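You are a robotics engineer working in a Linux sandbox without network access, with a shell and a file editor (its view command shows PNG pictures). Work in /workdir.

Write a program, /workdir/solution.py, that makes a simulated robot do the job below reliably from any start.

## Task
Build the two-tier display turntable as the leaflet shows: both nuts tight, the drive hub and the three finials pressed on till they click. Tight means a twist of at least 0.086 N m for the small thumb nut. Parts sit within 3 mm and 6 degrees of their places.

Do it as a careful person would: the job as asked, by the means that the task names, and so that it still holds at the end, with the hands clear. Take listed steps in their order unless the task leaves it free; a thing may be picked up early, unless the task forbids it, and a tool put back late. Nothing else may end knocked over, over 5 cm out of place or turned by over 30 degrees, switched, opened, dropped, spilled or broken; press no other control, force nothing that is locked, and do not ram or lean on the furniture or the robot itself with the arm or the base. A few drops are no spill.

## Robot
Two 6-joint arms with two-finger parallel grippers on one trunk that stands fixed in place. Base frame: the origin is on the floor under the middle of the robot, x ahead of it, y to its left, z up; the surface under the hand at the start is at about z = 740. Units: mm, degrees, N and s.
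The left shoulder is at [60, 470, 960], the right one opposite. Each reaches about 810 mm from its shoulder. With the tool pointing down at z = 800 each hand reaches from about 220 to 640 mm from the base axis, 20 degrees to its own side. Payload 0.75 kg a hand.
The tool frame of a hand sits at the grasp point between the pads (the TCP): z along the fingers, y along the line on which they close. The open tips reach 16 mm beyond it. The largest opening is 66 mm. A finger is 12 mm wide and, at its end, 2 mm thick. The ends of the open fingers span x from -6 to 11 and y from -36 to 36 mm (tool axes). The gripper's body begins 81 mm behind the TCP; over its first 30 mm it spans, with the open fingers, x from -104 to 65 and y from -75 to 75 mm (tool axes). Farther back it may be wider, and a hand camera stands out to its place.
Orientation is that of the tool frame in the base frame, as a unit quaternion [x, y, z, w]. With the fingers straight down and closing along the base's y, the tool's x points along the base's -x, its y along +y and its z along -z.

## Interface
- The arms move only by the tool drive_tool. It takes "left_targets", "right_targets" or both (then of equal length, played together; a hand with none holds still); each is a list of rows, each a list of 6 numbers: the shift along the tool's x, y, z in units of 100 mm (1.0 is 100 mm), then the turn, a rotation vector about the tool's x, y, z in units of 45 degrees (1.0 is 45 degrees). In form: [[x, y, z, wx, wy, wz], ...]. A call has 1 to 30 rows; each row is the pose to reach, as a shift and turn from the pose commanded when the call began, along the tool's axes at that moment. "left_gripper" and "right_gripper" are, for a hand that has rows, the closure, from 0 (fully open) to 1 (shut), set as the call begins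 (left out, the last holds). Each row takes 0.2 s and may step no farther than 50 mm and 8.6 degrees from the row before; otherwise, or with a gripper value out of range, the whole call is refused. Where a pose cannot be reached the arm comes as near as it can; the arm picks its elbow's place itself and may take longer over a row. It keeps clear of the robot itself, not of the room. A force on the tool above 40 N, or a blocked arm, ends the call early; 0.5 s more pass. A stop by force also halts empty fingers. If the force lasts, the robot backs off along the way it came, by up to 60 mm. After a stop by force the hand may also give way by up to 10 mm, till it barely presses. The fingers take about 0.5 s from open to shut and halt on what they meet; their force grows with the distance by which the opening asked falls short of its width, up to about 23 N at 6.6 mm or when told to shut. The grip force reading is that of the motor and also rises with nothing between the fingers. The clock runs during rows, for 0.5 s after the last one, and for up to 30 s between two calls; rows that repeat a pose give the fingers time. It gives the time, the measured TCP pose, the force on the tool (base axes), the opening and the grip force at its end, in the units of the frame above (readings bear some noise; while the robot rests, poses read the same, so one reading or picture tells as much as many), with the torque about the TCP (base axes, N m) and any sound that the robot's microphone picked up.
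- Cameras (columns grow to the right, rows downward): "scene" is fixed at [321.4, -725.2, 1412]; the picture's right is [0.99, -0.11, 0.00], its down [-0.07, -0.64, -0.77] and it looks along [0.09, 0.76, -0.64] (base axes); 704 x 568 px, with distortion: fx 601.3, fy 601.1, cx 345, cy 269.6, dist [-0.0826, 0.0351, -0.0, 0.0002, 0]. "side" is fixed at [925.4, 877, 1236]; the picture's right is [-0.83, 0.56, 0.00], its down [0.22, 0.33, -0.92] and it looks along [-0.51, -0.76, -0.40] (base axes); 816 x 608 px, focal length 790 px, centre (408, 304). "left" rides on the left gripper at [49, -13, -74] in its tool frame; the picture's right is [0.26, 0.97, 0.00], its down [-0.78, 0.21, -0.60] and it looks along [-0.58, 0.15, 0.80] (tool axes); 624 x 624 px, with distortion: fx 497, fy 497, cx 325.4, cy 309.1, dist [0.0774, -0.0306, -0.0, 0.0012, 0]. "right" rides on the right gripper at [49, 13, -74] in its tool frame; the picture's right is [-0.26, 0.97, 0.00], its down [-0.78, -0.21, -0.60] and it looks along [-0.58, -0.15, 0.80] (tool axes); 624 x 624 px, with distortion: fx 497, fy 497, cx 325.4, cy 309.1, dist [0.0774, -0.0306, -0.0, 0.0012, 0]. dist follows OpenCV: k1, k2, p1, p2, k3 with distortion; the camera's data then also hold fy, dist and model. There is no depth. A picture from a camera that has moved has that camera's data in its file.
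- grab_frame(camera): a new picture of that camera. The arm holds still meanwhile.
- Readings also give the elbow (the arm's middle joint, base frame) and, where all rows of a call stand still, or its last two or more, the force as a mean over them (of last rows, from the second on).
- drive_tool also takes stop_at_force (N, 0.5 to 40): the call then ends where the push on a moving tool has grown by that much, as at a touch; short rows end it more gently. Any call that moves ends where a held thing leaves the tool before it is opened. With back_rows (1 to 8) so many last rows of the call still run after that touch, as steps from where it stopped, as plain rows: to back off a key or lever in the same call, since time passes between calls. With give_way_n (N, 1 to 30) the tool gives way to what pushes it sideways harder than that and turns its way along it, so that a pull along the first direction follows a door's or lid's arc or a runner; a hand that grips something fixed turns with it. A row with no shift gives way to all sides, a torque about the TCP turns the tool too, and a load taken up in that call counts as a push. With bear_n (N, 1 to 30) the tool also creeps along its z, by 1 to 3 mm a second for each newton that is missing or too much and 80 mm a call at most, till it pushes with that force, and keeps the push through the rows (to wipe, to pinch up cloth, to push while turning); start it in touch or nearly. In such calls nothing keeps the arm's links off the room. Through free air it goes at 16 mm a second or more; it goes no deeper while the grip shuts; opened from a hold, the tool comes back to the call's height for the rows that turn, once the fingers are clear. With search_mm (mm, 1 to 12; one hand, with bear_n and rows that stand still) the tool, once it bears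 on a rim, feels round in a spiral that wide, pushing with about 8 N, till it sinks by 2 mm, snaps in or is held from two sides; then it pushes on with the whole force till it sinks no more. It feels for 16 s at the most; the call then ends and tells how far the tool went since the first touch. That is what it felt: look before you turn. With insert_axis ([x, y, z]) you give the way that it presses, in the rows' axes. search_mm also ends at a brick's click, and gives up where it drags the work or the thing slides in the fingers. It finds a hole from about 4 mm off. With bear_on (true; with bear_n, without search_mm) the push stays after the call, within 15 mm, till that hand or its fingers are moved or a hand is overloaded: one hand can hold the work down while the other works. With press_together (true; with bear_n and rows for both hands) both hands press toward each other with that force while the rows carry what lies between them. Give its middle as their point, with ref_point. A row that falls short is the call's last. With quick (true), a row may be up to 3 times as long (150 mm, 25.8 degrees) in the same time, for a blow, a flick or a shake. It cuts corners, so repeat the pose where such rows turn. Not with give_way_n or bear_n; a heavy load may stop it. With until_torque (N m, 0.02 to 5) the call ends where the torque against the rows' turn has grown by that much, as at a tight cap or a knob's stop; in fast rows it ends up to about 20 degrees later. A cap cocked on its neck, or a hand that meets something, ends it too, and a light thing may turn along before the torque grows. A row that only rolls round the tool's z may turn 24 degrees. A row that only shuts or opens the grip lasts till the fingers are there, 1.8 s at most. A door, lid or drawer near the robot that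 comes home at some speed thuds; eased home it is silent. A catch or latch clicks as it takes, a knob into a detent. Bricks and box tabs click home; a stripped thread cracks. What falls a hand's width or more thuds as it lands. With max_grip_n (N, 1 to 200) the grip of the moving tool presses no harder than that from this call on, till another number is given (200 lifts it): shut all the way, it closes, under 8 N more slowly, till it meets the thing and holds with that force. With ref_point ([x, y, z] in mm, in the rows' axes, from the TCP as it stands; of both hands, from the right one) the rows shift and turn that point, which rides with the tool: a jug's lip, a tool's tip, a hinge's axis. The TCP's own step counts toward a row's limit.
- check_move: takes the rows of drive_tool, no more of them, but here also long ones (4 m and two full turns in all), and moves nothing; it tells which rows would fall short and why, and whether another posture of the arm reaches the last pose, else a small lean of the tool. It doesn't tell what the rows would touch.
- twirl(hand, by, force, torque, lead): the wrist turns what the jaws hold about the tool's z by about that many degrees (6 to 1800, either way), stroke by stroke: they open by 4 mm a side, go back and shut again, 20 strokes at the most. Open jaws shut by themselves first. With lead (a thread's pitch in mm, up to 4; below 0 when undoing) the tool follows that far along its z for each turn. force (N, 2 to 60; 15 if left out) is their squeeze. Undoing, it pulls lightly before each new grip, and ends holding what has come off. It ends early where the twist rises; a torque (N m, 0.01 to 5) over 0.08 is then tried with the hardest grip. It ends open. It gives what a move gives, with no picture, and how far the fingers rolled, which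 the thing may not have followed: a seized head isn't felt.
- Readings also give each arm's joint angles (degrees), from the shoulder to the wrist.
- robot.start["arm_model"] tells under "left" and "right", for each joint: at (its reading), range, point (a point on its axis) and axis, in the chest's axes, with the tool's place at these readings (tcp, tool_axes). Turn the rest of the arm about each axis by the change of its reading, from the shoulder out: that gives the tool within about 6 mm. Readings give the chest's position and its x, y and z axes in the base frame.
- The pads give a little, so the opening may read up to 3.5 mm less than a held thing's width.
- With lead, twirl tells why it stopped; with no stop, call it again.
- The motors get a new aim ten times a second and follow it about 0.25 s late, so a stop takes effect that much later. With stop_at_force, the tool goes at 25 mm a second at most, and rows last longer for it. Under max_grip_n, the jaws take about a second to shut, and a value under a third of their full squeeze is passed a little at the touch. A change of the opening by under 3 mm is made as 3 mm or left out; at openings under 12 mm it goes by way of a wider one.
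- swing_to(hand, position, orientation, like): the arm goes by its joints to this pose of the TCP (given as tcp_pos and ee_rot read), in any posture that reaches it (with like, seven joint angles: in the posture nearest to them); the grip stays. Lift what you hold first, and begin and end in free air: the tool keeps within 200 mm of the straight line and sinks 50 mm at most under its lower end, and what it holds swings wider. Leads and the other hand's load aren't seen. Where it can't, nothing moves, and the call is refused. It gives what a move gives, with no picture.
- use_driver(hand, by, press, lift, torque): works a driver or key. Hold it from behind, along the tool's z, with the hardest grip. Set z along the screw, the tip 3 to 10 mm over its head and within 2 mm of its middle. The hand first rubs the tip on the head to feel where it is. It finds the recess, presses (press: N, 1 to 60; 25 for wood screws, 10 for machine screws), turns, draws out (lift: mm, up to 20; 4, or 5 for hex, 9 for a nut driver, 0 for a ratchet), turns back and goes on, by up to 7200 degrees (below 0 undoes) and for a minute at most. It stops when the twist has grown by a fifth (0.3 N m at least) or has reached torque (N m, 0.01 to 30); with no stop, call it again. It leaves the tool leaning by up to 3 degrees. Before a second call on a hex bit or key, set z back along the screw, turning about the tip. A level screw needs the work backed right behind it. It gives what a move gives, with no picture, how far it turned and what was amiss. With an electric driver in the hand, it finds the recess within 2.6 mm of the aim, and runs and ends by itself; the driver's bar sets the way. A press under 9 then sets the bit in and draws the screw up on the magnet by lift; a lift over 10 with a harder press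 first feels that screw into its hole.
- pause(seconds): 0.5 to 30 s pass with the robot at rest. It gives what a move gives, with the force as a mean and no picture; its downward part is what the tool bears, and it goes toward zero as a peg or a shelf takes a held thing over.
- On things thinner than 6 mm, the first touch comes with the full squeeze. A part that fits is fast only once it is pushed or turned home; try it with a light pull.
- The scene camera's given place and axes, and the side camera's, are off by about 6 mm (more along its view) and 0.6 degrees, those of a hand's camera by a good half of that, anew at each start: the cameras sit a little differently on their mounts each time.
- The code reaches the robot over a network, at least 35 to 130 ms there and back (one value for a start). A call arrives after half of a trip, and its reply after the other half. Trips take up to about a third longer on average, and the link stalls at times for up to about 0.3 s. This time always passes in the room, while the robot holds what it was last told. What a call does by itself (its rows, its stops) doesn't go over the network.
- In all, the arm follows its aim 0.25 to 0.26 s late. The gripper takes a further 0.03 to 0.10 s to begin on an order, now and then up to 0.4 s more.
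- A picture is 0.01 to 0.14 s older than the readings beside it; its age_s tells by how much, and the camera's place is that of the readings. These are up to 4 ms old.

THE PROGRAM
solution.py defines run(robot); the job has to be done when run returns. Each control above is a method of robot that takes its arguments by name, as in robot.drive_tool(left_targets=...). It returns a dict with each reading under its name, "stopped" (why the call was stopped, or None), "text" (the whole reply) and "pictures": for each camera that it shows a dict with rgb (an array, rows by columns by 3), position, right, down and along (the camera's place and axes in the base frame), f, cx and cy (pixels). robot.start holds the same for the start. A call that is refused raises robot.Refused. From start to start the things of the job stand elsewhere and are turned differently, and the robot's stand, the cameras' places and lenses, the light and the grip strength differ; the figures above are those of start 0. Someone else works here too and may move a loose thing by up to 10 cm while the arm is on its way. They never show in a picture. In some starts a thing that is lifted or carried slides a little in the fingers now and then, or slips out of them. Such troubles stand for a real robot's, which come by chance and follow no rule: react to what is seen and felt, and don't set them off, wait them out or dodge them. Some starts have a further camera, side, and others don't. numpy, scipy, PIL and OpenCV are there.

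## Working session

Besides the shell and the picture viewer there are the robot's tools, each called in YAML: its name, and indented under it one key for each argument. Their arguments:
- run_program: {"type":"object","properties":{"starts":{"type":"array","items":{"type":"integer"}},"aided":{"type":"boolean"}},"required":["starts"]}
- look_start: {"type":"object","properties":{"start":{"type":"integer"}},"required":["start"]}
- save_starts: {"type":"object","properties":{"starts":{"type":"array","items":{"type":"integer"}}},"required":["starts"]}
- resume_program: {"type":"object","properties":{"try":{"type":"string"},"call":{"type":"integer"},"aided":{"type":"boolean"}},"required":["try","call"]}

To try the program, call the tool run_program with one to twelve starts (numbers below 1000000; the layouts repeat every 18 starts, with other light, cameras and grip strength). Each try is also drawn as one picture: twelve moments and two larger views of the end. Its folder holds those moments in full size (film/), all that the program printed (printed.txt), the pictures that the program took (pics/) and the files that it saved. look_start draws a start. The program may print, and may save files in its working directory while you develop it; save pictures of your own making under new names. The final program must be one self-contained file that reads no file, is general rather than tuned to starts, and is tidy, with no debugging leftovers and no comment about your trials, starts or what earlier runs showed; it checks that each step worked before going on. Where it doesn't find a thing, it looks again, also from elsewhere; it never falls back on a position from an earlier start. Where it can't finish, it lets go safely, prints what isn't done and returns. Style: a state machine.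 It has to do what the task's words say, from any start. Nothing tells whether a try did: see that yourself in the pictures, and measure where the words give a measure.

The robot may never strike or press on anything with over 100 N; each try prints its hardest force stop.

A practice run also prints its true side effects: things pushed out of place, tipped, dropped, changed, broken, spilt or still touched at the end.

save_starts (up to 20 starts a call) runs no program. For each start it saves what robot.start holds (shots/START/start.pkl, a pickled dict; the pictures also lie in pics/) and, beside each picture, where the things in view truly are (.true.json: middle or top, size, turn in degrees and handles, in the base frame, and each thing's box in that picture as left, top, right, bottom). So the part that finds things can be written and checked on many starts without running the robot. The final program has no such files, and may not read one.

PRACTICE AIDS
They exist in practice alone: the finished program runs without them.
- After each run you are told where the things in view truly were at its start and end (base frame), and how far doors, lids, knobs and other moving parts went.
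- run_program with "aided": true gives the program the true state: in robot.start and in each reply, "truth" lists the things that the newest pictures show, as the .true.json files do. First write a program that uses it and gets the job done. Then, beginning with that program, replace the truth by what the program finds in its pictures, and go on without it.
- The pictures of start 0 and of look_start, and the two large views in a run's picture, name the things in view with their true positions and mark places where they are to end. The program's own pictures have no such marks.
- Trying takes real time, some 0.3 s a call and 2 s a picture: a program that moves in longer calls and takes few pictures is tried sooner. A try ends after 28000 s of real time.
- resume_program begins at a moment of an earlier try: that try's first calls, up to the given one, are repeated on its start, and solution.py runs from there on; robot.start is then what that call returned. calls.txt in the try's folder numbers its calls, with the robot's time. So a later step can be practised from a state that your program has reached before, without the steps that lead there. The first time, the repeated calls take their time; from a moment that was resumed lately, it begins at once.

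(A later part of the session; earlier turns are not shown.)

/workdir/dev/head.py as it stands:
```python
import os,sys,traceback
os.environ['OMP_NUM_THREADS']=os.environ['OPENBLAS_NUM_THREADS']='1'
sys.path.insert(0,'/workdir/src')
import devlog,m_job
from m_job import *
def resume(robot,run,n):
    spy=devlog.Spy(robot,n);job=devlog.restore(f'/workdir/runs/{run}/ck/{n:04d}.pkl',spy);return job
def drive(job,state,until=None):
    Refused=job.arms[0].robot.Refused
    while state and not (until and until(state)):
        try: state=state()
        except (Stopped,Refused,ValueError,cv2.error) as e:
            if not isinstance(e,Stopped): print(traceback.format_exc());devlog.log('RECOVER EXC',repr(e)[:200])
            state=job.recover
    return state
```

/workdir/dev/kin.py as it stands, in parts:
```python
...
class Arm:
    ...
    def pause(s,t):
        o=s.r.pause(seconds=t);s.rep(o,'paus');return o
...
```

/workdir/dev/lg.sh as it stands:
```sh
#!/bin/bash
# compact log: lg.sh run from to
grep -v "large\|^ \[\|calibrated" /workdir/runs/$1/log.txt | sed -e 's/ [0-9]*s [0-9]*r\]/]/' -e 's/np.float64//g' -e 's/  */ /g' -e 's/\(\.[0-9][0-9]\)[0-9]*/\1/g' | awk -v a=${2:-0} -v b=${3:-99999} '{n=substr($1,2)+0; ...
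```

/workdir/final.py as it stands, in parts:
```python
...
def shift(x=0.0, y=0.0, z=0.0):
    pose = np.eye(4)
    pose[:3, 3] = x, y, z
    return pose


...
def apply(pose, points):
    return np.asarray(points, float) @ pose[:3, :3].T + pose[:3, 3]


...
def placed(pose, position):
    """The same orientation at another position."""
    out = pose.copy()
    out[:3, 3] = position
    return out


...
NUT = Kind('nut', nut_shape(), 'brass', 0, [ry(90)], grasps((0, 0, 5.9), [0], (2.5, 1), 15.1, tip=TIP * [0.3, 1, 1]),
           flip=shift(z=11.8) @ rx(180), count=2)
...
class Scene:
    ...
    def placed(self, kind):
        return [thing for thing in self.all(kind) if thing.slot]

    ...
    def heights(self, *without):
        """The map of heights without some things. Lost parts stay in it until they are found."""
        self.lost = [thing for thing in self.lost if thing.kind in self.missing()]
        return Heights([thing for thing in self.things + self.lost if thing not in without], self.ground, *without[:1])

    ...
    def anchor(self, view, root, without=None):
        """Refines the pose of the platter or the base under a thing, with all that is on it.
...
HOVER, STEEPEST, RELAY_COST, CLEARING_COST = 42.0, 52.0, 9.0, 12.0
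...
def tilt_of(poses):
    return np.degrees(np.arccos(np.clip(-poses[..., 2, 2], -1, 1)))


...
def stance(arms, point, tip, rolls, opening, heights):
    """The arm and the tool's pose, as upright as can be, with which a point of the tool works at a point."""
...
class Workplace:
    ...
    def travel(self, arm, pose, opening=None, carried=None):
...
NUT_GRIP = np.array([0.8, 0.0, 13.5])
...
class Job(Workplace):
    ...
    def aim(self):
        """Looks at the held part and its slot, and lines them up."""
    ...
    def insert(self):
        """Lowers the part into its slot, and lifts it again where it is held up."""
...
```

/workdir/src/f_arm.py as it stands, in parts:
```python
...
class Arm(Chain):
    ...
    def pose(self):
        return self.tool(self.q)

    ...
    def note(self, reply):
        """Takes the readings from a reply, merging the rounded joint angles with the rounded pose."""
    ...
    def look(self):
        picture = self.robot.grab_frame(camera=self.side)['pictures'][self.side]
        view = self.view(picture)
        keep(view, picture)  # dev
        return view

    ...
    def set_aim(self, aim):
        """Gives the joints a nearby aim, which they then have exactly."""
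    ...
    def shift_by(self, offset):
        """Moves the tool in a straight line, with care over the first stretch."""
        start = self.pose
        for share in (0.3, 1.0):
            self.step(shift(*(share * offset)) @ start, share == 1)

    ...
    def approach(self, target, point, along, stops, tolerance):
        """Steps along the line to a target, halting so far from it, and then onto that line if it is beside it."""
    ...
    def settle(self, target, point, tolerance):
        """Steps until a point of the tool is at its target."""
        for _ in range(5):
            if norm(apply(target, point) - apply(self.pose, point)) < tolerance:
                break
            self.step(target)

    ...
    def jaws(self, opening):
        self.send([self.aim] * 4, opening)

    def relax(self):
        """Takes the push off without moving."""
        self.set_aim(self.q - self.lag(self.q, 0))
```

```bash
cd /workdir && cat src/k_plan.py src/l_work.py
```

```text
from j_scene import *  # dev

# ---------------------------------------------------------------------------
# Planning: which part goes where, by which arm, and whether it is set down on the way
# ---------------------------------------------------------------------------

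HOVER, STEEPEST, RELAY_COST, CLEARING_COST = 42.0, 52.0, 9.0, 12.0
FOREARM_POINTS = np.array([(x, y, -42) for x in range(100, 290, 20) for y in (-20, 0, 20)])


class Transfer:
    """One pick and place: the part, the arm, the grasp, the tool's pose at the pick, and the slot."""

    def __init__(self, thing, arm, grasp, tool, slot):
        self.thing, self.arm, self.grasp, self.tool, self.slot = thing, arm, grasp, tool, slot
        self.origin = Slot(thing.kind, None, thing.pose, 13 * (thing.kind in SEATS), False)
        self.held, self.goal, self.tries = None, None, 0

    @property
    def target(self):
        """The tool's pose when the held part has reached its goal."""
        return self.goal @ inv(self.held)

    @property
    def point(self):
        """Where the held part is, in the tool's frame."""
        return self.held[:3, 3]

    @property
    def holding(self):
        return self.held is not None and abs(self.arm.width + 1 - self.grasp.width) < 2.5


def tilt_of(poses):
    return np.degrees(np.arccos(np.clip(-poses[..., 2, 2], -1, 1)))


def posture_costs(arm, tools, widths, spare, heights, least_gap=0.4):
    """How awkward it is for an arm to work at each of some tool poses, opening by spare there; inf where it can't."""
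    costs, tilt = np.full(len(tools), np.inf), tilt_of(tools)
    wrist = tools[:, :3, 3] - WRIST_TO_TCP * tools[:, :3, 2] - arm.shoulder
    index = np.flatnonzero((tilt < STEEPEST) & (np.linalg.norm(wrist, axis=1) < UPPER_ARM + FOREARM + 15))
    if not len(index):
        return costs
    q = arm.joints(tools[index])
    room = np.minimum(np.minimum(q - JOINT_LOW, JOINT_HIGH - q).min(1), arm.room(shift(z=30) @ tools[index]))
    costs[index] = np.where(room > 0, (tilt[index] / 20)**2 + 6 * ramp(q[:, 2], 62, 31)**3 + 5 * ramp(room, 10, 0)**2
                            + (q[:, 3] / 60)**2 + (q[:, 5] / 170)**2, np.inf)
    costs[index[heights.gap(arm.frames(arm.inverse(tools[index]))[2], FOREARM_POINTS, 12) < 0]] = np.inf
    for width in np.unique(widths):
        index = np.flatnonzero(np.isfinite(costs) & (widths == width))
        if len(index):
            gap = np.minimum.reduce([heights.hand_gap(tools[index] @ shift(z=-back), width + more)
                                     for back, more in ((0, 0), (0, spare), (12, spare), (25, spare))])
            roomy = heights.hand_gap(tools[index], width + spare + 4, 2) > 0
            costs[index] += np.where(gap > least_gap, 2 * ramp(gap, 3, 0.4) + 3 * ~roomy + 4 * (gap < 0), np.inf)
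    return costs


def widest_opening(heights, tool, width):
    """How far the fingers can open around a part."""
    poses = np.array([tool @ shift(z=-back) for back in (0, 10, 20)])
    for spare in (14, 11, 8):
        if heights.hand_gap(poses, width + spare, 1).min() > 0.3:
            return min(width + spare, FULL_OPENING)
    return width + 6


def best_goal(arm, move, held, heights):
    """Of the poses in which a held part fills its slot, the one that suits the arm best, or None."""
    goals = move.slot.pose @ move.thing.kind.symmetries
    tools = goals @ inv(held)
    costs = posture_costs(arm, tools, move.grasp.width, 4, heights, -2.5)
    costs += np.abs(arm.joints(tools) - arm.q).max(1) / 200
    return goals[costs.argmin()] if np.isfinite(costs.min()) else None


def stance(arms, point, tip, rolls, opening, heights):
    """The arm and the tool's pose, as upright as can be, with which a point of the tool works at a point."""
    options = []
    for arm in arms:
        frame = shift(*point) @ rz(heading(point - arm.shoulder))
        tools = np.array([frame @ ry(-tilt) @ TOOL_DOWN @ rz(roll) @ shift(*-tip)
                          for tilt in range(0, 50, 2) for roll in rolls])
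        costs = posture_costs(arm, tools, opening, 0, heights, -2.5) + 0.1 * tilt_of(tools)
        options.append((costs.min(), arm, tools[costs.argmin()]))
    return min(options, key=lambda option: option[0])[1:]


class Planner:
    """Chooses the next transfer. A table holds a cost for each arm and grasp."""

    def __init__(self, scene, arms):
        self.scene, self.arms = scene, arms

    def table(self, kind, pose, heights):
        """The table for holding a part at a pose in the best way, and the tool's poses for it."""
        holds = np.array([grasp.pose for grasp in kind.grasps])
        tools = pose @ kind.symmetries[:, None] @ holds
        widths = np.tile([grasp.width for grasp in kind.grasps], len(tools))
        costs = np.array([posture_costs(arm, tools.reshape(-1, 4, 4), widths, 6, heights) for arm in self.arms])
        costs = costs.reshape(len(self.arms), *tools.shape[:2])
        for arm, failed in self.scene.failures:
            apart = inv(failed) @ tools
            near = np.linalg.norm(apart[..., :3, 3], axis=-1) < 25
            alike = 1 + 2 * (np.abs(apart[..., 1, 1]) > 0.9) + 3 * (apart[..., 2, 2] > 0.98)
            costs[self.arms.index(arm)] += near * alike
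        return (costs.min(1) + [0.7 * grasp.cost for grasp in kind.grasps],
                tools[costs.argmin(1), np.arange(len(holds))])

    def pick_cost(self, thing, heights):
        return self.table(thing.kind, thing.pose, heights)[0].min()

    def transfer(self, thing, options):
        """The cheapest transfer of a part, from pairs of a table and a slot; None if none can be done."""
        pick, tools = self.table(thing.kind, thing.pose, self.scene.heights(thing))
        place, slot = min(options, key=lambda option: (pick + option[0]).min(), default=(np.inf, None))
        if np.isinf((pick + place).min()):
            return None
        a, g = np.unravel_index((pick + place).argmin(), pick.shape)
        log('plan', thing.kind.name, thing.centre.round(), self.arms[a].side, 'to', slot.pose[:3, 3].round(), slot.final,  # dev
            'costs', round(pick[a, g], 1), round(place[a, g], 1), 'tilt', round(tilt_of(tools[a, g])))  # dev
        return Transfer(thing, self.arms[a], thing.kind.grasps[g], tools[a, g], slot)

    def perches(self, heights):
        """Points between two like fixtures on which the tier can lie."""
        disc = np.array([(*polar(r, angle), 0) for r in range(0, 72, 7) for angle in range(0, 360, 6)])
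        points = [np.r_[(a.centre + b.centre)[:2] / 2, 2 * a.centre[2] - a.bottom] for kind in (HOLDER, CRADLE)
                  for a, b in combinations(self.scene.all(kind), 2) if norm(a.centre - b.centre) < 125]
        return [point for point in points if heights.under(point + disc, 3).max() < point[2] + 3]

    def spots(self, radius, inset, heights, avoid):
        """Free points of the mat: some that both arms reach, and some that suit one of them."""
        spots, chosen = heights.free_spots(radius), []
        spots = spots[(self.scene.ground.inset(spots) > inset) & (np.linalg.norm(spots - avoid[:2], axis=1) > 170)]
        far = np.array([np.linalg.norm(spots - arm.shoulder[:2], axis=1) for arm in self.arms])
        for rating in (far.max(0),) * 4 + tuple(np.abs(far - 470) + 0.3 * far[::-1]) * 2:
            if len(spots) and np.isfinite(rating.min()):
                chosen.append(np.r_[spots[rating.argmin()], heights.floor])
                rating[np.linalg.norm(spots - chosen[-1][:2], axis=1) < 45] = np.inf
        return chosen

    def relay_slots(self, thing, rests, heights, avoid):
        """Slots in which a part can be set down to be taken anew."""
        kind, slots = thing.kind, []
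        for rest in rests:
            rest, upright = shift(*-apply(rest, kind.shape.centre)[:2]) @ rest, rest[2, 2] > 0.99
            radius = np.linalg.norm(apply(rest, kind.shape.corners)[:, :2], axis=1).max()
            points = self.spots(radius + 12, 25 if upright else 60, heights, avoid)
            points += self.perches(heights) if kind is TIER else []
            slots += [Slot(kind, None, shift(*point) @ rz(yaw) @ rest, 0, False) for point in points
                      for yaw in range(0, max(kind.period, 1) if upright else 360, 20 if upright else 30)]
        return slots

    def relay(self, thing, place, heights, direct=(), avoid=np.zeros(3)):
        """The first transfer toward a place, with up to two stops, or a direct one if that is cheaper."""
        kind = thing.kind
        slots = [slot for slot in self.scene.empty_seats(kind, thing) if norm((slot.pose[:3, 3] - avoid)[:2]) > 170]
        for rests in ([], kind.rests[:1], kind.rests[1:])[not slots:]:
            slots += self.relay_slots(thing, rests, heights, avoid)
            tables = [self.table(kind, slot.pose, heights)[0] for slot in slots]
            best = place
            for _ in range(2):
                onward = [table + (table + best).min() + RELAY_COST for table in tables]
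                best = np.min([place, *onward], axis=0)
            move = self.transfer(thing, [*direct, *zip(onward, slots)])
            if move:
                return move
        return None

    def set_aside(self, thing, avoid=np.zeros(3)):
        """A transfer to a spot where a part can wait for its turn."""
        future = self.scene.ahead(thing.kind)
        heights = future.heights(thing)
        place = self.table(thing.kind, future.open_slots(thing.kind)[0].pose, heights)[0]
        return self.relay(thing, place, heights, avoid=avoid)

    def make_way(self, thing):
        """A transfer of another part that stands in the way of the hand, where that is worth while."""
        cost = self.pick_cost(thing, self.scene.heights(thing))
        near = sorted((other for other in self.scene.loose(*PARTS) if other is not thing),
                      key=lambda other: norm(other.centre - thing.centre) - other.kind.shape.radius)[:4]
        groups = [group for count in (1, 2, 3) for group in combinations(near, count) if cost > CLEARING_COST * count]
        costs = [self.pick_cost(thing, self.scene.heights(thing, *group)) + CLEARING_COST * len(group)
                 for group in groups]
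        blockers = dict.fromkeys(other for k in np.argsort(costs) if costs[k] < cost for other in groups[k])
        return next(filter(None, (self.set_aside(other, thing.centre) for other in blockers)), None)

    def look_ahead(self, kind):
        """A transfer that saves a part of a later step from being shut in behind the build, or None."""
        loose = self.scene.loose(*PARTS)
        for thing in self.scene.loose(*PARTS[PARTS.index(kind) + 1:]):
            if thing.assessed is not thing.pose:
                now, later = (self.pick_cost(thing, scene.heights(thing, *loose))
                              for scene in (self.scene, self.scene.ahead(thing.kind)))
                move = later > now + 6 and (self.make_way(thing) or self.set_aside(thing))
                if move:
                    return move
                thing.assessed = None if later > now + 6 else thing.pose
        return None

    def advance(self, things, slots):
        """The next transfer for some like parts and their open slots, or None. Hard slots come first."""
        kind, heights = things[0].kind, [self.scene.heights(thing) for thing in things]
        picks = [self.table(kind, thing.pose, around)[0] for thing, around in zip(things, heights)]
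        around = heights[0] if len(things) == 1 else self.scene.heights()
        places = [self.table(kind, slot.pose, around)[0] for slot in slots]
        direct = np.array([[(pick + place).min() for place in places] for pick in picks])
        least = np.array([[pick.min() + place.min() + RELAY_COST for place in places] for pick in picks])
        pairs = list(zip(*linear_sum_assignment(np.minimum(np.minimum(direct, least + 5), 1e3))))
        easy = [pair for pair in pairs if direct[pair] < least[pair] + 3]
        pairs.sort(key=lambda pair: (picks[pair[0]].min() > CLEARING_COST,
                                     -places[pair[1]].min() if pair in easy else least[pair]))
        for i, j in pairs:
            options = [(places[j], slots[j])]
            move = self.make_way(things[i]) or (self.transfer(things[i], options) if (i, j) in easy else
                                                self.relay(things[i], places[j], heights[i], options))
            if move:
                return move
        return None
from k_plan import *  # dev

# ---------------------------------------------------------------------------
# Moves that the states share
# ---------------------------------------------------------------------------


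class Workplace:
    """The two arms and the table. One arm works while the other one is parked."""

    def __init__(self, robot):
        self.arms = [Arm(robot, 'left'), Arm(robot, 'right')]
        self.scene, self.active = Scene(), None

    def travel(self, arm, pose, opening=None, carried=None):
        if self.active not in (None, arm):
            self.park(self.active)
        self.active = arm
        if arm.aim is arm.q:
            arm.relax()
        load = carried and apply(carried.held, carried.thing.kind.skin)
        heights = self.scene.heights(carried and carried.thing)
        arm.sweep(route(arm, pose, heights, max(arm.width, opening or 0), load), opening, 0.7 if carried else 1.0)

    def park(self, arm):
        self.active = arm
        self.travel(arm, shift(330, -470 * arm.sign, 1010) @ TOOL_DOWN, FULL_OPENING)
        self.active = None

    def look_at(self, arm, target, distance, wanted_slant=25):
        """A view of a point from about that far, or None where the arm can't get one."""
        heights = self.scene.heights()
        for reach in (distance, 1.2 * distance, 1.5 * distance, 0.8 * distance):
            poses = viewpoints(arm, target, reach, heights)
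            if len(poses):
                effort = np.abs(arm.joints(poses) - arm.q).max(1)
                cost = np.abs(slant(arm, poses) - wanted_slant) + 0.15 * effort
                self.travel(arm, poses[cost.argmin()], FULL_OPENING)
                return arm.look()
        return None

    def nearer_arm(self, point):
        return min(self.arms, key=lambda arm: norm(point - arm.shoulder) - 60 * (arm is self.active))

    def sweep_table(self, arm, aside):
        """Views of an arm's half of the table from high up; aside shifts the grid that they look at."""
        for x, y in ((380, 590), (590, 590), (590, 350), (380, 350), (380, 110), (590, 110)):
            view = self.look_at(arm, apply(aside, [x, -y * arm.sign, TABLE_TOP]), 350)
            if view:
                yield view

    def sweep_area(self, arm, columns, rows, distance):
        """Views of a grid of points on an arm's side of the work area."""
        low, high = WORK_AREA + [[0.3 * distance], [-0.3 * distance]]
        for k, y in enumerate(np.linspace(low[1], high[1], rows)):
            for x in np.linspace(low[0], high[0], columns)[::(-1)**k]:
                point = apply(self.scene.ground.base, [x, y, -PLATE])
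                view = self.look_at(arm, point, distance) if point[1] * arm.sign < 0 else None
                if view:
                    yield view

    def look_around(self, point, distance, count):
        """Views of a point from different sides."""
        arm, heights, sides = self.nearer_arm(point), self.scene.heights(), []
        for reach in (distance, 1.3 * distance, 1.7 * distance):
            poses = viewpoints(arm, point, reach, heights)
            while len(poses) > 5 and len(sides) < count:
                axes = poses[:, :3, :3] @ arm.mount[:3, 2]
                cost = np.abs(slant(arm, poses) - 33) + 0.1 * np.abs(arm.joints(poses) - arm.q).max(1)
                best = (cost + sum(np.maximum(250 * (axes @ side) - 170, 0) for side in sides)).argmin()
                sides.append(axes[best])
                self.travel(arm, poses[best], FULL_OPENING)
                yield arm.look()

    def search_rounds(self, hint):
        """Series of views in which to look for missing parts: near a point first, then all over the table."""
        if hint is not None:
            ring = [self.scene.ground.within(hint + [*polar(85, angle), 0], 40) for angle in range(45, 360, 90)]
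            yield self.look_around(self.scene.ground.within(hint, 40) + 10 * UP, 230, 3)
            yield (view for point in ring for view in self.look_around(point, 250, 1))
        for columns, rows, distance in ((2, 5, 320), (3, 6, 250)):
            for arm in sorted(self.arms, key=lambda arm: arm is not self.active):
                yield self.sweep_area(arm, columns, rows, distance)

    def circle_landmarks(self, arm, landmarks):
        """Views of some landmarks from postures that differ as much as can be."""
        heights = self.scene.heights()
        options = [(pose, thing, far) for thing in landmarks for far in (190, 250, 320, 400)
                   for pose in viewpoints(arm, thing.centre, far, heights) if slant(arm, pose) < 58]
        joints = arm.joints(np.array([pose for pose, _, _ in options]))
        worth = np.array([(1 if thing.kind is BASE else 0.6) * 250 / max(far, 250) for _, thing, far in options])
        worth *= (0.5 + 0.5 * ramp(joints[:, 2], 35, 55)) * (np.abs(joints[:, 5]) < 120)
        chosen = [int(worth.argmax())]
        while len(chosen) < 8:
            apart = np.linalg.norm((joints[:, None] - joints[chosen]) * [3, 2, 1, 2, 1, 1], axis=2)
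            chosen.append(int((apart.min(1) * worth).argmax()))
        while chosen:
            k = min(chosen, key=lambda k: np.abs(joints[k] - arm.q).max())
            chosen.remove(k)
            self.travel(arm, options[k][0], FULL_OPENING)
            yield arm.look()
```

```bash
cd /workdir && export OMP_NUM_THREADS=1 && cat dev/ed.py && cat dev/full.py && cat dev/ev.sh && grep -l -i crack runs/*/log.txt | head; grep -h 'heard' runs/03[4-7]*/log.txt | sed 's/.*heard/heard/' | cut -c1-60 | sort | uniq -c
```

```text
def sub(path,a,b,n=1):
    path='/workdir/src/'+path;s=open(path).read(); assert s.count(a)==n,(path,a,s.count(a)); open(path,'w').write(s.replace(a,b))
def between(path,a,b,new):
    path='/workdir/src/'+path;s=open(path).read(); i=s.index(a); j=s.index(b,i) if b else len(s); open(path,'w').write(s[:i]+new+s[j:])
import sys;sys.path.insert(0,'/workdir/dev')
from head import *
def run(robot):
    job=Job(devlog.Spy(robot))
    drive(job,job.survey)
#!/bin/bash
# key events only
grep -E "plan|LOSE|DROP|PUT BACK|BLOCKED|NOT SEATED|RECOVER|REPLY|REFUSED|found" /workdir/runs/$1/log.txt | grep -v "torque" | sed -e 's/ [0-9]*s [0-9]*r\]/]/' -e 's/  */ /g' -e 's/\.\([] ]\)/\1/g' -e 's/ True//' -e 's/costs //' | awk -v a=${2:-64} -v b=${3:-99999} '{n=substr($1,2)+0; if(n>=a&&n<=b)print}' | cut -c1-${W:-110}
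      1 heard: pop']
     62 heard: snap']
```

```bash
cd /workdir && grep -h 'stroke' runs/037_start2[01]/log.txt | cut -c1-100; grep -B2 -A6 'until_torque' runs/037_start21/log.txt | cut -c1-260 | tail -40
```

```text
[233 370s 450r] stroke 0 5.38 False 0 14.2 300 33.3
[238 387s 468r] stroke 1 4.8 False 0 13.9 300 33.4
[250 412s 505r] stroke 2 4.21 False 0 14.2 300 32.6
[256 429s 523r] stroke 3 3.63 False 0 14.2 300 32.8
[261 446s 544r] stroke 4 3.05 False 0 13.9 300 33.1
[268 465s 579r] stroke 5 2.46 False 0 13.9 300 33.2
[274 486s 606r] stroke 6 1.88 False 0 13.9 299 33.0
[283 502s 622r] stroke 7 1.3 True 0 13.9 106 33.0
[291 513s 633r] stroke 8 1.1 True 1 13.9 4 33.5
[298 521s 643r] stroke 9 1.09 True 2 13.9 5 33.1
[345 583s 713r] stroke 0 5.76 False 0 13.9 299 33.1
[352 603s 743r] stroke 1 5.18 False 0 13.9 299 32.8
[358 622s 764r] stroke 2 4.6 False 0 14.2 299 33.3
[369 644s 788r] stroke 3 4.01 False 0 14.2 300 32.5
[377 664s 820r] stroke 4 3.43 False 0 13.9 300 33.1
[382 682s 851r] stroke 5 2.85 False 0 13.9 300 33.4
[389 700s 874r] stroke 6 2.27 False 0 14.2 300 33.4
[395 716s 895r] stroke 7 1.68 True 0 13.5 121 32.9
[404 728s 909r] stroke 8 1.45 True 1 13.9 14 33.0
[411 738s 923r] stroke 9 1.42 True 2 13.9 16 32.8
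[199 361s 438r] stroke 0 5.0 False 0 14.1 300 33.1
[209 385s 461r] stroke 1 4.42 False 0 14.1 300 32.9
[215 407s 486r] stroke 2 3.83 False 0 13.7 300 33.2
[222 425s 504r] stroke 3 3.25 False 0 14.1 299 33.0
[228 446s 529r] stroke 4 2.67 False 0 14.1 300 32.7
[234 468s 554r] stroke 5 2.09 False 0 13.7 300 32.8
[244 492s 580r] stroke 6 1.5 False 0 14.1 300 32.6
[251 506s 594r] stroke 7 0.92 True 0 14.4 63 32.5
[262 519s 607r] stroke 8 0.8 True 1 13.7 15 33.6
[272 529s 618r] stroke 9 0.77 True 2 14.1 4 32.9
[326 602s 694r] stroke 0 5.44 False 0 13.7 300 32.8
[336 625s 727r] stroke 1 4.85 False 0 14.1 299 33.1
[342 645s 750r] stroke 2 4.27 False 0 14.1 300 33.0
[348 660s 770r] stroke 3 3.69 False 0 13.7 300 32.4
[354 682s 797r] stroke 4 3.11 False 0 14.1 299 32.8
[359 702s 822r] stroke 5 2.52 False 0 14.1 300 32.9
[367 724s 852r] stroke 6 1.94 False 0 13.7 300 32.7
[373 737s 869r] stroke 7 1.36 True 0 13.7 71 32.7
[381 747s 882r] stroke 8 1.22 True 1 13.7 3 33.2
[388 754s 892r] stroke 9 1.21 True 2 13.7 2 33.2
```

```bash
cd /workdir && bash dev/lg.sh 037_start21 244 275 | cut -c1-330 | head -40; cat dev/devlog.py 2>/dev/null | head -80; ls dev
```

```text
[244] stroke 6 1.5 False 0 14.1 300 32.6
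[250] REPLY drive_tool stopped in row 7 (left hand): the torque grew by the amount asked; the commanded pose is now the measured one ['stopped in row 
[251] stroke 7 0.92 True 0 14.4 63 32.5
[261] REPLY drive_tool stopped in row 5 (left hand): the torque grew by the amount asked; the commanded pose is now the measured one ['stopped in row 
[262] stroke 8 0.8 True 1 13.7 15 33.6
[265] anchor base 0.67 414 [-0.21 0.01 0.06 -0.25 -0.08 0.17]
[271] REPLY drive_tool stopped in row 3 (left hand): the torque grew by the amount asked; the commanded pose is now the measured one ['stopped in row 
[272] stroke 9 0.77 True 2 14.1 4 32.9
__pycache__
an1.py
an10.py
an11.py
an12.py
an13.py
an2.py
an3.py
an4.py
an5.py
an6.py
an7.py
an8.py
an9.py
base.py
base1.pkl
build.py
c2.py
cal1.pkl
cal1.py
cam.py
d.py
ed.py
ev.sh
fing.py
fing2.py
full.py
h1.py
h2.py
h3.py
hb.py
head.py
held.pkl
k1.py
k2.py
kin.py
lg.sh
mont.py
n1.py
n2.py
n3.py
n4.py
ortho.py
p1.py
p2.py
p3.py
pall.sh
parts.py
pm.py
pr.py
q1.py
s1.py
s10.pkl
s2.py
s3.py
sol_dev.py
sum.sh
surv
survey.py
t.py
tr.py
v
v1.py
v2.py
v3.py
v4.py
v5.py
```

```bash
cd /workdir && cat src/devlog.py; cat dev/head.py; ls runs/037_start21 | head -20; head -30 dev/n4.py; ls *.md notes* 2>/dev/null
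```

```text
import pickle,os,time
import numpy as np
np.set_printoptions(suppress=True,linewidth=200,precision=2)
S=dict(robot=None,n=0,loud=True,calls=0,t0=time.time(),now=0)
def log(*a):
    line=' '.join(str(x) for x in a)
    if S['robot'] is None:
        if S['loud']: print(line)
        return
    with open('log.txt','a') as f: f.write(f"[{S['calls']} {S['now']:.0f}s {time.time()-S['t0']:.0f}r] {line}\n")
def keep(view,picture):
    if S['robot'] is None: return
    os.makedirs('views',exist_ok=True)
    import cv2
    p={k:v for k,v in picture.items() if k!='rgb'};p['jpg']=cv2.imencode('.jpg',picture['rgb'][:,:,::-1],[1,97,cv2.IMWRITE_JPEG_SAMPLING_FACTOR,cv2.IMWRITE_JPEG_SAMPLING_FACTOR_444])[1]
    a=view.arm;view.number=S['calls']
    pickle.dump(dict(picture=p,side=a.side,width=a.width,offsets=a.offsets,mount=a.mount,drift=a.drift,footing=a.footing,balance=view.balance),open(f"views/{S['calls']:04d}.pkl",'wb'))
STD=('stops so far','t:','left_','right_','chest ','left joints','right joints')
def trace(arm):
    if S['robot'] is None: return
    r=arm.reply
    with open('trace.txt','a') as f: f.write(f"[{S['calls']} {r['t']:.1f}] {arm.side[0]} p{arm.pose[:3,3].round(1)} q{arm.q.round(2)} lag{(arm.q-arm.aim).round(2)} w{arm.width} F{r[arm.side+'_contact_force']} T{r[arm.side+'_wrist_torque']}\n")
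class Spy:
    def __init__(s,robot,calls=0):
        s.r=robot;s.start=robot.start;s.Refused=robot.Refused;S['robot']=s;S['calls']=calls;S['t0']=time.time()
    def __getattr__(s,name):
        if name.startswith('__'): raise AttributeError(name)
        f=getattr(s.r,name)
        def g(**k):
            try: o=f(**k)
            except s.Refused as e:
                log('REFUSED',name,str(e)[:300]);raise
            S['calls']+=1;S['now']=o.get('t',S['now'])
            extra=[l for l in o['text'].splitlines() if not l.startswith(STD)] if name!='grab_frame' else []
            if extra or o.get('stopped'): log('REPLY',name,o.get('stopped'),extra)
            return o
        return g
    def __reduce__(s): return (type(None),())
def checkpoint(job):
    if S['robot'] is None: return
    os.makedirs('ck',exist_ok=True)
    import io
    from d_parts import Kind
    from c_view import View
    class P(pickle.Pickler):
        def persistent_id(s,o):
            if isinstance(o,Kind): return 'kind:'+o.name
            if isinstance(o,View): return 'view'
            if isinstance(o,Spy): return 'robot'
    with open(f"ck/{S['calls']:04d}.pkl",'wb') as f: P(f).dump(job)
def restore(path,robot=None):
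    import d_parts
    class U(pickle.Unpickler):
        def persistent_load(s,p):
            return getattr(d_parts,p[5:].upper()) if p.startswith('kind:') else robot if p=='robot' else None
    return U(open(path,'rb')).load()

def show(view,bodies,label,half=45):
    if S['robot'] is None: return
    import cv2
    from a_geom import apply
    os.makedirs('dbg',exist_ok=True)
    im=(255*(np.clip(view.rgb,0,255)/255)**0.75).astype(np.uint8)[:,:,::-1].copy()
    for k,(s,p) in enumerate(bodies):
        e=view.edges(s,p,[b for b in bodies if b[1] is not p])
        for u in view.project(apply(p,e.points)): cv2.circle(im,(int(u[0]*16),int(u[1]*16)),14,[(0,0,255),(0,255,0),(255,0,255),(255,255,0)][min(k,3)],-1,cv2.LINE_AA,4)
    t=f"{S['calls']} {label}"
    cv2.putText(im,t,(3,18),0,0.6,(0,0,0),4);cv2.putText(im,t,(3,18),0,0.6,(0,255,255),1)
    cv2.imwrite(f"dbg/{S['calls']:04d}_{label.split()[0]}.jpg",im)
def dump(name,view,*a):
    if S['robot'] is None: return
    with open('dumps.pkl','ab') as f: pickle.dump((name,view.number,*a),f)
import os,sys,traceback
os.environ['OMP_NUM_THREADS']=os.environ['OPENBLAS_NUM_THREADS']='1'
sys.path.insert(0,'/workdir/src')
import devlog,m_job
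from m_job import *
def resume(robot,run,n):
    spy=devlog.Spy(robot,n);job=devlog.restore(f'/workdir/runs/{run}/ck/{n:04d}.pkl',spy);return job
def drive(job,state,until=None):
    Refused=job.arms[0].robot.Refused
    while state and not (until and until(state)):
        try: state=state()
        except (Stopped,Refused,ValueError,cv2.error) as e:
            if not isinstance(e,Stopped): print(traceback.format_exc());devlog.log('RECOVER EXC',repr(e)[:200])
            state=job.recover
    return state
calls.txt
ck
dbg
dumps.pkl
film
film.png
log.txt
pics
printed.txt
solution.py
trace.txt
views
from t import *
c=Chain('left')
for f in sorted(glob.glob(f'runs/018_*/out.pkl')):
    E,R=pk(f);ok=np.abs(E).max((1,2))<4;print(f,ok.sum())
    rms=lambda x:np.sqrt((x**2).mean(0)).T
    print('descent',*rms(E[ok,:3]))
    for m in range(3): print('mode',m,*rms(E[m::3][ok[m::3],3:]))
    R=R[np.repeat(ok,7)];b,aim,q=R[:,:6],R[:,6:12],R[:,12:];L=np.array([c.load(x) for x in q])
    for j in range(6):
        for w in (-1,1):
            m=(q[:,j]-b[:,j])*w>0.12
            if m.sum()<6: continue
            y=(q-aim)[m,j];big=np.abs(q-b)[m,j]>0.5
            A=np.c_[np.ones(m.sum()),L[m,j]] if j in(1,2,3,4) else np.ones((m.sum(),1));x=np.linalg.lstsq(A,y,rcond=None)[0];r=y-A@x
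            print(j,w,m.sum(),x.round(3),'load',L[m,j].mean().round(2),'sd',r.std().round(2),'big',big.sum(),r[big].mean().round(2) if big.any() else '',r[big].std().round(2) if big.any() else '')
```

```bash
cd /workdir && ls runs/037_start21/ck | tr '\n' ' '; cat > solution.py <<'EOF'
import sys;sys.path.insert(0,'/workdir/dev')
from head import *
import glob
def nuts(robot,side):
    r=robot.grab_frame(camera=side)
    return [(t.get('name'),t) for t in r.get('truth',[]) if 'nut' in str(t)]
def run(robot):
    job=resume(robot,'037_start21',CK)
    for nut in job.scene.placed(NUT):
        arm, tool = stance(job.arms, nut.centre, NUT_GRIP, [-150], 24, job.scene.heights(nut))
        print('tilt',tilt_of(tool))
        job.travel(arm, tool @ shift(z=-HOVER), 26)
        job.scene.anchor(arm.look(), nut.slot.parent, nut)
        print(nuts(robot,arm.side))
        nut.pose=nut.slot.pose
        tool = shift(*(nut.centre - apply(tool, NUT_GRIP))) @ tool
        arm.approach(tool, NUT_GRIP, tool[:3, 2], (HOVER - 10, 14), 1.2)
        arm.settle(tool, NUT_GRIP, 1.0)
        def series(label,steps):
            arm.relax();a0=arm.aim.copy();q0=arm.q[5];out=[]
            for a in steps:
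                arm.set_aim(a0+[0,0,0,0,0,a*arm.sign])
                r=robot.pause(seconds=1.0);arm.note(r)
                out.append(f"{a:.1f}:{(arm.q[5]-q0)*arm.sign:.1f}/{np.array(r[arm.side+'_wrist_torque'])@arm.pose[:3,2]:.3f}")
            print(label,' '.join(out))
        series('free',[0.2,0.4,0.6,1,1.5,2])
        arm.jaws(0)
        series('held',[0.2,0.4,0.6,0.8,1,1.3,1.6,2,2.5,3,4,5])
        print([t for n,t in nuts(robot,arm.side)])
        series('back',[-0.2,-0.4,-0.6,-0.8,-1,-1.3,-1.6,-2,-2.5,-3,-4,-5,-7,-10,-14,-20,-30])
        arm.jaws(24)
        arm.shift_by(-arm.pose[:3, 2] * HOVER)
        print([t for n,t in nuts(robot,arm.side)])
EOF
```

```text
0063.pkl 0069.pkl 0077.pkl 0108.pkl 0146.pkl 0180.pkl 0280.pkl 0318.pkl 0395.pkl 0424.pkl 0462.pkl 0488.pkl 0490.pkl 0531.pkl 0563.pkl 0603.pkl 0634.pkl 0674.pkl 0715.pkl 0756.pkl 0791.pkl 0793.pkl 0798.pkl 0836.pkl 0878.pkl 0915.pkl 0965.pkl 0968.pkl 0996.pkl 1037.pkl 1078.pkl 1119.pkl 1135.pkl 1137.pkl 1165.pkl 1204.pkl 1206.pkl 1227.pkl 1229.pkl 
```

```bash
cd /workdir && sed -i 's/,CK)/,395)/' solution.py && grep -n resume solution.py
```

```text
8:    job=resume(robot,'037_start21',395)
```

resume_program:
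  try: "037_start21"
  call: 395
  aided: true

```text
start 21: the program ran to its end; ended at 971 s after 178 calls; force stops 0; side effects: none; picture: runs/039_start21/film.png
truly, at the start (base frame, mm): green gear motor middle [644.0, 144.0, 767.0], turned 69.0 degrees; roller bracket middle [316.0, 148.0, 766.0], turned -68.0 degrees; orange roller middle [365.0, -15.0, 762.0], turned -178.0 degrees; roller bracket middle [297.0, 478.0, 766.0], turned 58.0 degrees; orange roller middle [365.0, -73.0, 762.0], turned -178.0 degrees; roller bracket middle [410.0, 597.0, 749.0], turned 5.0 degrees; orange roller middle [365.0, -131.0, 762.0], turned -178.0 degrees; roller bracket middle [395.0, 306.0, 766.0], turned 173.0 degrees; orange roller middle [365.0, -189.0, 762.0], turned -178.0 degrees; black platter middle [564.0, 464.0, 768.0], turned 142.0 degrees; pillar middle [505.0, -10.0, 788.0], turned -90.0 degrees; pillar middle [505.0, -60.0, 788.0], turned -90.0 degrees; pillar middle [505.0, -110.0, 788.0], turned -90.0 degrees; white upper tier middle [595.0, -170.0, 771.0], turned -90.0 degrees; small thumb nut middle [463.0, -31.0, 755.0], turned -156.0 degrees; small thumb nut middle [360.0, 151.0, 755.0], turned 19.0 degrees
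truly, at the end (base frame, mm): green gear motor middle [490.0, 115.0, 779.0], turned -90.0 degrees; roller bracket middle [316.0, 148.0, 766.0], turned -68.0 degrees; orange roller middle [365.0, -15.0, 762.0], turned 108.0 degrees; roller bracket middle [297.0, 478.0, 766.0], turned 58.0 degrees; orange roller middle [365.0, -73.0, 762.0], turned 108.0 degrees; roller bracket middle [410.0, 597.0, 749.0], turned 5.0 degrees; orange roller middle [365.0, -131.0, 762.0], turned 108.0 degrees; roller bracket middle [395.0, 306.0, 766.0], turned 173.0 degrees; orange roller middle [365.0, -189.0, 762.0], turned 108.0 degrees; black platter middle [564.0, 464.0, 768.0], turned 142.0 degrees; pillar middle [505.0, -10.0, 788.0], turned -90.0 degrees; pillar middle [505.0, -60.0, 788.0], turned -90.0 degrees; pillar middle [505.0, -110.0, 788.0], turned -90.0 degrees; white upper tier middle [595.0, -170.0, 771.0], turned -90.0 degrees; small thumb nut middle [519.0, 126.0, 787.0], turned -119.0 degrees; small thumb nut middle [461.0, 127.0, 787.0], turned 94.0 degrees
0.080 1.0:0.3/-0.080 1.3:0.8/-0.100 1.6:0.9/-0.090 2.0:1.3/-0.110 2.5:1.8/-0.120 3.0:2.3/-0.110 4.0:3.2/-0.099 5.0:4.2/-0.130
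[{'name': 'small thumb nut', 'centre': [519.0, 126.0, 787.0], 'size': [15.0, 15.0, 12.0], 'yaw': -131.0, 'tilt': 0, 'foot_top_z': [781.0, 793.0]}, {'name': 'small thumb nut', 'centre': [461.0, 126.0, 787.0], 'size': [15.0, 15.0, 12.0], 'yaw': 67.0, 'tilt': 0, 'foot_top_z': [781.0, 793.0]}]
back -0.2:-0.0/-0.010 -0.4:-0.3/0.050 -0.6:-0.4/0.041 -0.8:-0.4/0.090 -1.0:-0.4/0.090 -1.3:-1.3/0.070 -1.6:-1.4/0.031 -2.0:-1.4/0.090 -2.5:-2.2/0.040 -3.0:-2.2/0.090 -4.0:-3.6/0.040 -5.0:-4.6/0.100 -7.0:-6.9/0.050 -10.0:-9.4/0.110 -14.0:-13.7/0.110 -20.0:-19.7/0.020 -30.0:-27.9/0.070
[{'name': 'small thumb nut', 'centre': [519.0, 126.0, 787.0], 'size': [15.0, 15.0, 12.0], 'yaw': -131.0, 'tilt': 0, 'foot_top_z': [781.0, 793.0]}, {'name': 'small thumb nut', 'centre': [461.0, 126.0, 787.0], 'size': [15.0, 15.0, 12.0], 'yaw': 94.0, 'tilt': 0, 'foot_top_z': [781.0, 793.0]}]
tilt 1.9999999999999472
[('small thumb nut', {'name': 'small thumb nut', 'centre': [519.0, 126.0, 787.0], 'size': [15.0, 15.0, 12.0], 'yaw': -131.0, 'tilt': 0, 'foot_top_z': [781.0, 793.0]}), ('small thumb nut', {'name': 'small thumb nut', 'centre': [461.0, 126.0, 787.0], 'size': [15.0, 15.0, 12.0], 'yaw': 94.0, 'tilt': 0, 'foot_top_z': [781.0, 793.0]})]
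free 0.2:-0.0/0.039 0.4:0.4/-0.030 0.6:0.4/0.009 1.0:0.8/-0.032 1.5:1.4/-0.051 2.0:1.8/0.009
held 0.2:-0.1/-0.036 0.4:-0.0/-0.083 0.6:0.0/-0.084 0.8:0.5/-0.101 1.0:0.6/-0.105 1.3:0.6/-0.111 1.6:1.1/-0.129 2.0:1.6/-0.150 2.5:2.1/-0.130 3.0:2.6/-0.141 4.0:3.6/-0.149 5.0:4.3/-0.189
[{'name': 'small thumb nut', 'centre': [518.0, 126.0, 787.0], 'size': [15.0, 15.0, 12.0], 'yaw': -135.0, 'tilt': 0, 'foot_top_z': [781.0, 793.0]}, {'name': 'small thumb nut', 'centre': [461.0, 126.0, 787.0], 'size': [15.0, 15.0, 12.0], 'yaw': 94.0, 'tilt': 0, 'foot_top_z': [781.0, 793.0]}]
back -0.2:-0.0/-0.023 -0.4:-0.3/0.057 -0.6:-0.4/0.016 -0.8:-0.8/0.007 -1.0:-0.8/0.016 -1.3:-1.2/0.048 -1.6:-1.3/-0.033 -2.0:-1.7/0.035 -2.5:-2.3/0.035 -3.0:-2.9/0.016 -4.0:-3.8/-0.003 -5.0:-4.9/0.018 -7.0:-6.9/-0.023 -10.0:-9.9/0.065 -14.0:-13.5/0.091 -20.0:-19.4/0.101 -30.0:-27.8/0.039
[{'name': 'small thumb nut', 'centre': [519.0, 126.0, 787.0], 'size': [15.0, 15.0, 12.0], 'yaw': -119.0, 'tilt': 0, 'foot_top_z': [781.0, 793.0]}, {'name': 'small thumb nut', 'centre': [461.0, 127.0, 787.0], 'size': [15.0, 15.0, 12.0], 'yaw': 94.0, 'tilt': 0, 'foot_top_z': [781.0, 793.0]}]
```

```bash
cd /workdir && sed -e "s/'size.\{20,24\}//g" -e "s/'name': 'small thumb nut', //g" -e "s/'foot_top_z[^]]*]//g" runs/039_start21/printed.txt; grep -n "T\[" runs/037_start21/trace.txt | awk -F'[][ ]' '{n=$2+0} n>=246&&n<=275' | cut -c1-220; ls runs | tr '\n' ' '
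```

```text
tilt 0.0
[('small thumb nut', {'centre': [518.0, 126.0, 787.0], yaw': -131.0, 'tilt': 0, }), ('small thumb nut', {'centre': [461.0, 126.0, 787.0], yaw': 69.0, 'tilt': 0, })]
free 0.2:0.0/0.010 0.4:0.3/-0.090 0.6:0.3/-0.050 1.0:1.0/-0.060 1.5:1.0/-0.040 2.0:1.7/-0.070
held 0.2:-0.0/-0.010 0.4:0.1/-0.060 0.6:0.2/-0.080 0.8:0.3/-0.080 1.0:0.3/-0.080 1.3:0.8/-0.100 1.6:0.9/-0.090 2.0:1.3/-0.110 2.5:1.8/-0.120 3.0:2.3/-0.110 4.0:3.2/-0.099 5.0:4.2/-0.130
[{'centre': [519.0, 126.0, 787.0], yaw': -131.0, 'tilt': 0, }, {'centre': [461.0, 126.0, 787.0], yaw': 67.0, 'tilt': 0, }]
back -0.2:-0.0/-0.010 -0.4:-0.3/0.050 -0.6:-0.4/0.041 -0.8:-0.4/0.090 -1.0:-0.4/0.090 -1.3:-1.3/0.070 -1.6:-1.4/0.031 -2.0:-1.4/0.090 -2.5:-2.2/0.040 -3.0:-2.2/0.090 -4.0:-3.6/0.040 -5.0:-4.6/0.100 -7.0:-6.9/0.050 -10.0:-9.4/0.110 -14.0:-13.7/0.110 -20.0:-19.7/0.020 -30.0:-27.9/0.070
[{'centre': [519.0, 126.0, 787.0], yaw': -131.0, 'tilt': 0, }, {'centre': [461.0, 126.0, 787.0], yaw': 94.0, 'tilt': 0, }]
tilt 1.9999999999999472
[('small thumb nut', {'centre': [519.0, 126.0, 787.0], yaw': -131.0, 'tilt': 0, }), ('small thumb nut', {'centre': [461.0, 126.0, 787.0], yaw': 94.0, 'tilt': 0, })]
free 0.2:-0.0/0.039 0.4:0.4/-0.030 0.6:0.4/0.009 1.0:0.8/-0.032 1.5:1.4/-0.051 2.0:1.8/0.009
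held 0.2:-0.1/-0.036 0.4:-0.0/-0.083 0.6:0.0/-0.084 0.8:0.5/-0.101 1.0:0.6/-0.105 1.3:0.6/-0.111 1.6:1.1/-0.129 2.0:1.6/-0.150 2.5:2.1/-0.130 3.0:2.6/-0.141 4.0:3.6/-0.149 5.0:4.3/-0.189
[{'centre': [518.0, 126.0, 787.0], yaw': -135.0, 'tilt': 0, }, {'centre': [461.0, 126.0, 787.0], yaw': 94.0, 'tilt': 0, }]
back -0.2:-0.0/-0.023 -0.4:-0.3/0.057 -0.6:-0.4/0.016 -0.8:-0.8/0.007 -1.0:-0.8/0.016 -1.3:-1.2/0.048 -1.6:-1.3/-0.033 -2.0:-1.7/0.035 -2.5:-2.3/0.035 -3.0:-2.9/0.016 -4.0:-3.8/-0.003 -5.0:-4.9/0.018 -7.0:-6.9/-0.023 -10.0:-9.9/0.065 -14.0:-13.5/0.091 -20.0:-19.4/0.101 -30.0:-27.8/0.039
[{'centre': [519.0, 126.0, 787.0], yaw': -119.0, 'tilt': 0, }, {'centre': [461.0, 127.0, 787.0], yaw': 94.0, 'tilt': 0, }]
195:[246 497.8] l p[512.7 121.4 801.3] q[ 36.9   53.37  53.96   0.51  70.06 149.69] lag[-0.11  1.71  0.32  0.04  0.04 -0.31] w23.9 F[-3.3, 2.5, -1.0] T[-0.12, -0.17, 0.0]
196:[247 498.7] l p[513.4 122.4 800.1] q[ 36.91  53.39  54.16   0.12  69.76 153.22] lag[ 0.17  1.06 -0.   -0.08  0.14  0.05] w23.9 F[-4.2, 3.0, 0.1] T[-0.25, -0.22, -0.02]
197:[248 500.3] l p[513.3 122.6 800.1] q[ 36.88  53.4   54.13   0.18  69.85 153.21] lag[ 0.13  1.07 -0.03 -0.02  0.22  0.03] w14.1 F[-3.5, 1.2, 0.2] T[-0.11, -0.29, 0.04]
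198:[249 501.2] l p[513.3 122.6 800.1] q[ 36.87  53.4   54.13   0.19  69.85 153.23] lag[-0.03  1.71  0.4  -0.1  -0.01 -0.01] w14.1 F[-2.0, 1.8, -2.0] T[-0.02, 0.07, -0.05]
199:[250 504.8] l p[514.7 122.8 800.7] q[36.81 53.39 54.03  0.11 69.72 89.83] lag[ -0.1    1.71   0.3   -0.19  -0.14 236.59] w14.4 F[-1.6, 0.6, -3.3] T[-0.18, -0.2, -0.05]
200:[251 505.7] l p[514.7 122.9 800.8] q[36.8  53.38 54.04  0.11 69.73 90.04] lag[-0.03  1.7   0.41 -0.11 -0.    0.18] w14.4 F[-2.0, 2.1, -3.0] T[0.05, 0.04, 0.0]
201:[252 507.3] l p[514.7 122.9 800.8] q[36.8  53.38 54.04  0.11 69.73 90.04] lag[-0.03  1.7   0.41 -0.11 -0.    0.18] w24.3 F[-3.1, 2.3, -0.3] T[-0.09, -0.09, 0.0]
202:[253 508.9] l p[514.8 122.4 800.8] q[ 36.8   53.38  54.03   0.2   69.65 149.81] lag[-0.02  1.72  0.4  -0.02 -0.1  -0.19] w24.3 F[-7.7, 5.9, -1.8] T[-0.14, -0.26, -0.01]
203:[254 510.0] l p[512.3 122.2 800.7] q[ 36.84  53.38  54.05   0.58  70.15 152.42] lag[-0.16  1.04 -0.1   0.03  0.1  -0.65] w24.3 F[-3.7, 2.0, 0.5] T[-0.15, -0.26, -0.05]
204:[255 510.9] l p[512.6 122.5 798.9] q[ 36.83  53.38  54.4    0.48  69.61 153.09] lag[-0.08  1.04  0.23  0.25  0.   -0.12] w24.3 F[10.5, -8.2, 1.6] T[0.11, 0.28, 0.01]
205:[256 511.8] l p[513.9 121.5 802.7] q[ 36.87  53.39  53.64   0.39  70.25 152.81] lag[-0.05  1.04  0.39  0.22  0.28  0.04] w24.3 F[-15.3, 10.6, -0.8] T[-0.22, -0.19, 0.07]
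206:[257 512.6] l p[514.4 122.5 801.5] q[ 36.82  53.36  53.95   0.21  69.87 152.78] lag[ 0.13  1.02 -0.17  0.08  0.23 -0.1 ] w24.3 F[7.9, -5.7, 2.3] T[0.12, 0.29, 0.03]
207:[258 513.5] l p[514.  123.1 799.9] q[ 36.8   53.41  54.15   0.2   69.75 152.78] lag[ 0.03  0.41 -0.03 -0.23  0.07 -0.1 ] w24.3 F[5.2, -4.3, 3.0] T[0.12, 0.07, -0.01]
208:[259 515.1] l p[513.4 123.1 798.9] q[ 36.8   53.48  54.21   0.29  69.73 152.7 ] lag[ 0.03  0.48  0.04 -0.14  0.05 -0.18] w14.1 F[-2.1, 1.7, 3.7] T[0.06, 0.17, 0.02]
209:[260 516.0] l p[513.5 123.1 799. ] q[ 36.79  53.47  54.21   0.3   69.73 152.72] lag[-0.02  1.71  0.31 -0.01  0.12 -0.07] w14.1 F[-1.2, 1.5, -0.6] T[-0.14, -0.07, 0.04]
210:[261 518.2] l p[513.9 123.6 799. ] q[ 36.73  53.47  54.21   0.3   69.72 137.19] lag[-0.09  1.71  0.31 -0.02  0.1  12.4 ] w13.7 F[2.2, -0.9, -1.3] T[-0.07, 0.02, -0.02]
211:[262 519.1] l p[513.9 123.6 799. ] q[ 36.73  53.47  54.21   0.3   69.72 137.31] lag[-0.02  1.72  0.31 -0.02  0.11  0.02] w13.7 F[-2.2, 1.4, -1.1] T[-0.12, 0.1, -0.03]
212:[263 520.7] l p[513.9 123.6 799. ] q[ 36.73  53.47  54.21   0.3   69.72 137.31] lag[-0.02  1.72  0.31 -0.02  0.11  0.02] w23.9 F[-1.5, 1.5, -2.6] T[-0.07, -0.03, 0.0]
213:[264 521.7] l p[513.8 124.  799.1] q[ 36.73  53.45  54.24   0.21  69.77 149.79] lag[-0.01  1.7   0.34 -0.12  0.16 -0.21] w23.9 F[-8.7, 6.5, -1.0] T[-0.26, -0.22, -0.01]
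214:[266 523.0] l p[513.7 123.8 799.6] q[ 36.72  53.45  54.13   0.32  69.94 149.92] lag[-0.14  2.63  0.2  -0.01  0.28 -0.09] w23.9 F[-0.5, -0.6, -3.6] T[0.03, -0.09, -0.05]
215:[267 523.8] l p[513.4 121.7 800.7] q[ 36.91  53.35  54.12   0.31  69.74 152.9 ] lag[-0.09  3.01  0.03 -0.15  0.13 -0.25] w23.9 F[11.8, -9.9, -4.0] T[0.18, 0.09, -0.03]
216:[268 524.7] l p[513.2 122.  799.6] q[ 36.9   53.28  54.48   0.29  69.38 153.11] lag[ 0.22  2.28  0.21 -0.1  -0.23  0.06] w23.9 F[13.5, -10.1, -2.2] T[0.11, 0.09, -0.04]
217:[269 526.3] l p[513.1 122.9 798.9] q[ 36.83  53.27  54.63   0.3   69.33 153.02] lag[ 0.15  2.27  0.36 -0.08 -0.27 -0.04] w14.4 F[10.2, -8.4, 1.1] T[0.06, 0.17, -0.02]
218:[270 527.2] l p[513.1 122.9 798.9] q[ 36.81  53.27  54.63   0.36  69.33 153.01] lag[ 0.02  1.71  0.37  0.05  0.11 -0.1 ] w14.4 F[-3.9, 3.6, -0.4] T[-0.22, 0.03, -0.02]
219:[271 528.4] l p[513.2 123.  798.8] q[ 36.81  53.28  54.62   0.32  69.33 148.62] lag[ 0.02  1.72  0.37  0.    0.11 23.51] w14.1 F[2.8, -2.3, 1.0] T[-0.13, -0.04, -0.04]
220:[272 529.2] l p[513.2 123.1 798.9] q[ 36.81  53.27  54.63   0.29  69.34 148.81] lag[ 0.05  1.7   0.38 -0.05  0.12  0.1 ] w14.1 F[-3.7, 2.8, -0.5] T[-0.13, 0.1, -0.02]
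221:[273 530.9] l p[513.2 123.1 798.9] q[ 36.81  53.27  54.63   0.29  69.34 148.81] lag[ 0.05  1.7   0.38 -0.05  0.12  0.1 ] w24.3 F[-4.2, 2.6, -0.8] T[-0.1, -0.04, 0.01]
222:[274 531.8] l p[513.5 123.2 811.5] q[ 36.81  52.13  54.35   0.21  70.57 149.12] lag[ 0.11  3.01  0.72 -0.17 -0.18  0.13] w24.3 F[-2.9, 1.8, -5.4] T[-0.24, -0.21, -0.01]
223:[275 532.7] l p[512.9 123.4 840.8] q[ 36.77  49.84  53.01   0.41  74.14 149.01] lag[ 0.07  3.05  0.61 -0.04 -0.21  0.29] w24.3 F[-3.0, 1.9, -6.2] T[-0.12, -0.26, -0.01]
026_start1 026_start5 026_start8 027_start8 028_start8 029_start8 030_start2 030_start4 030_start7 030_start8 031_start0 031_start10 031_start11 031_start3 031_start6 031_start9 032_start12 032_start13 032_start14 032_start15 032_start16 032_start17 033_start12 034_start0 034_start10 034_start13 034_start17 034_start5 034_start9 035_start5 036_start19 036_start23 036_start28 036_start33 036_start34 036_start35 037_start20 037_start21 037_start22 037_start24 037_start46 037_start53 038_start18 038_start25 038_start26 038_start27 038_start29 038_start30 039_start21 
```

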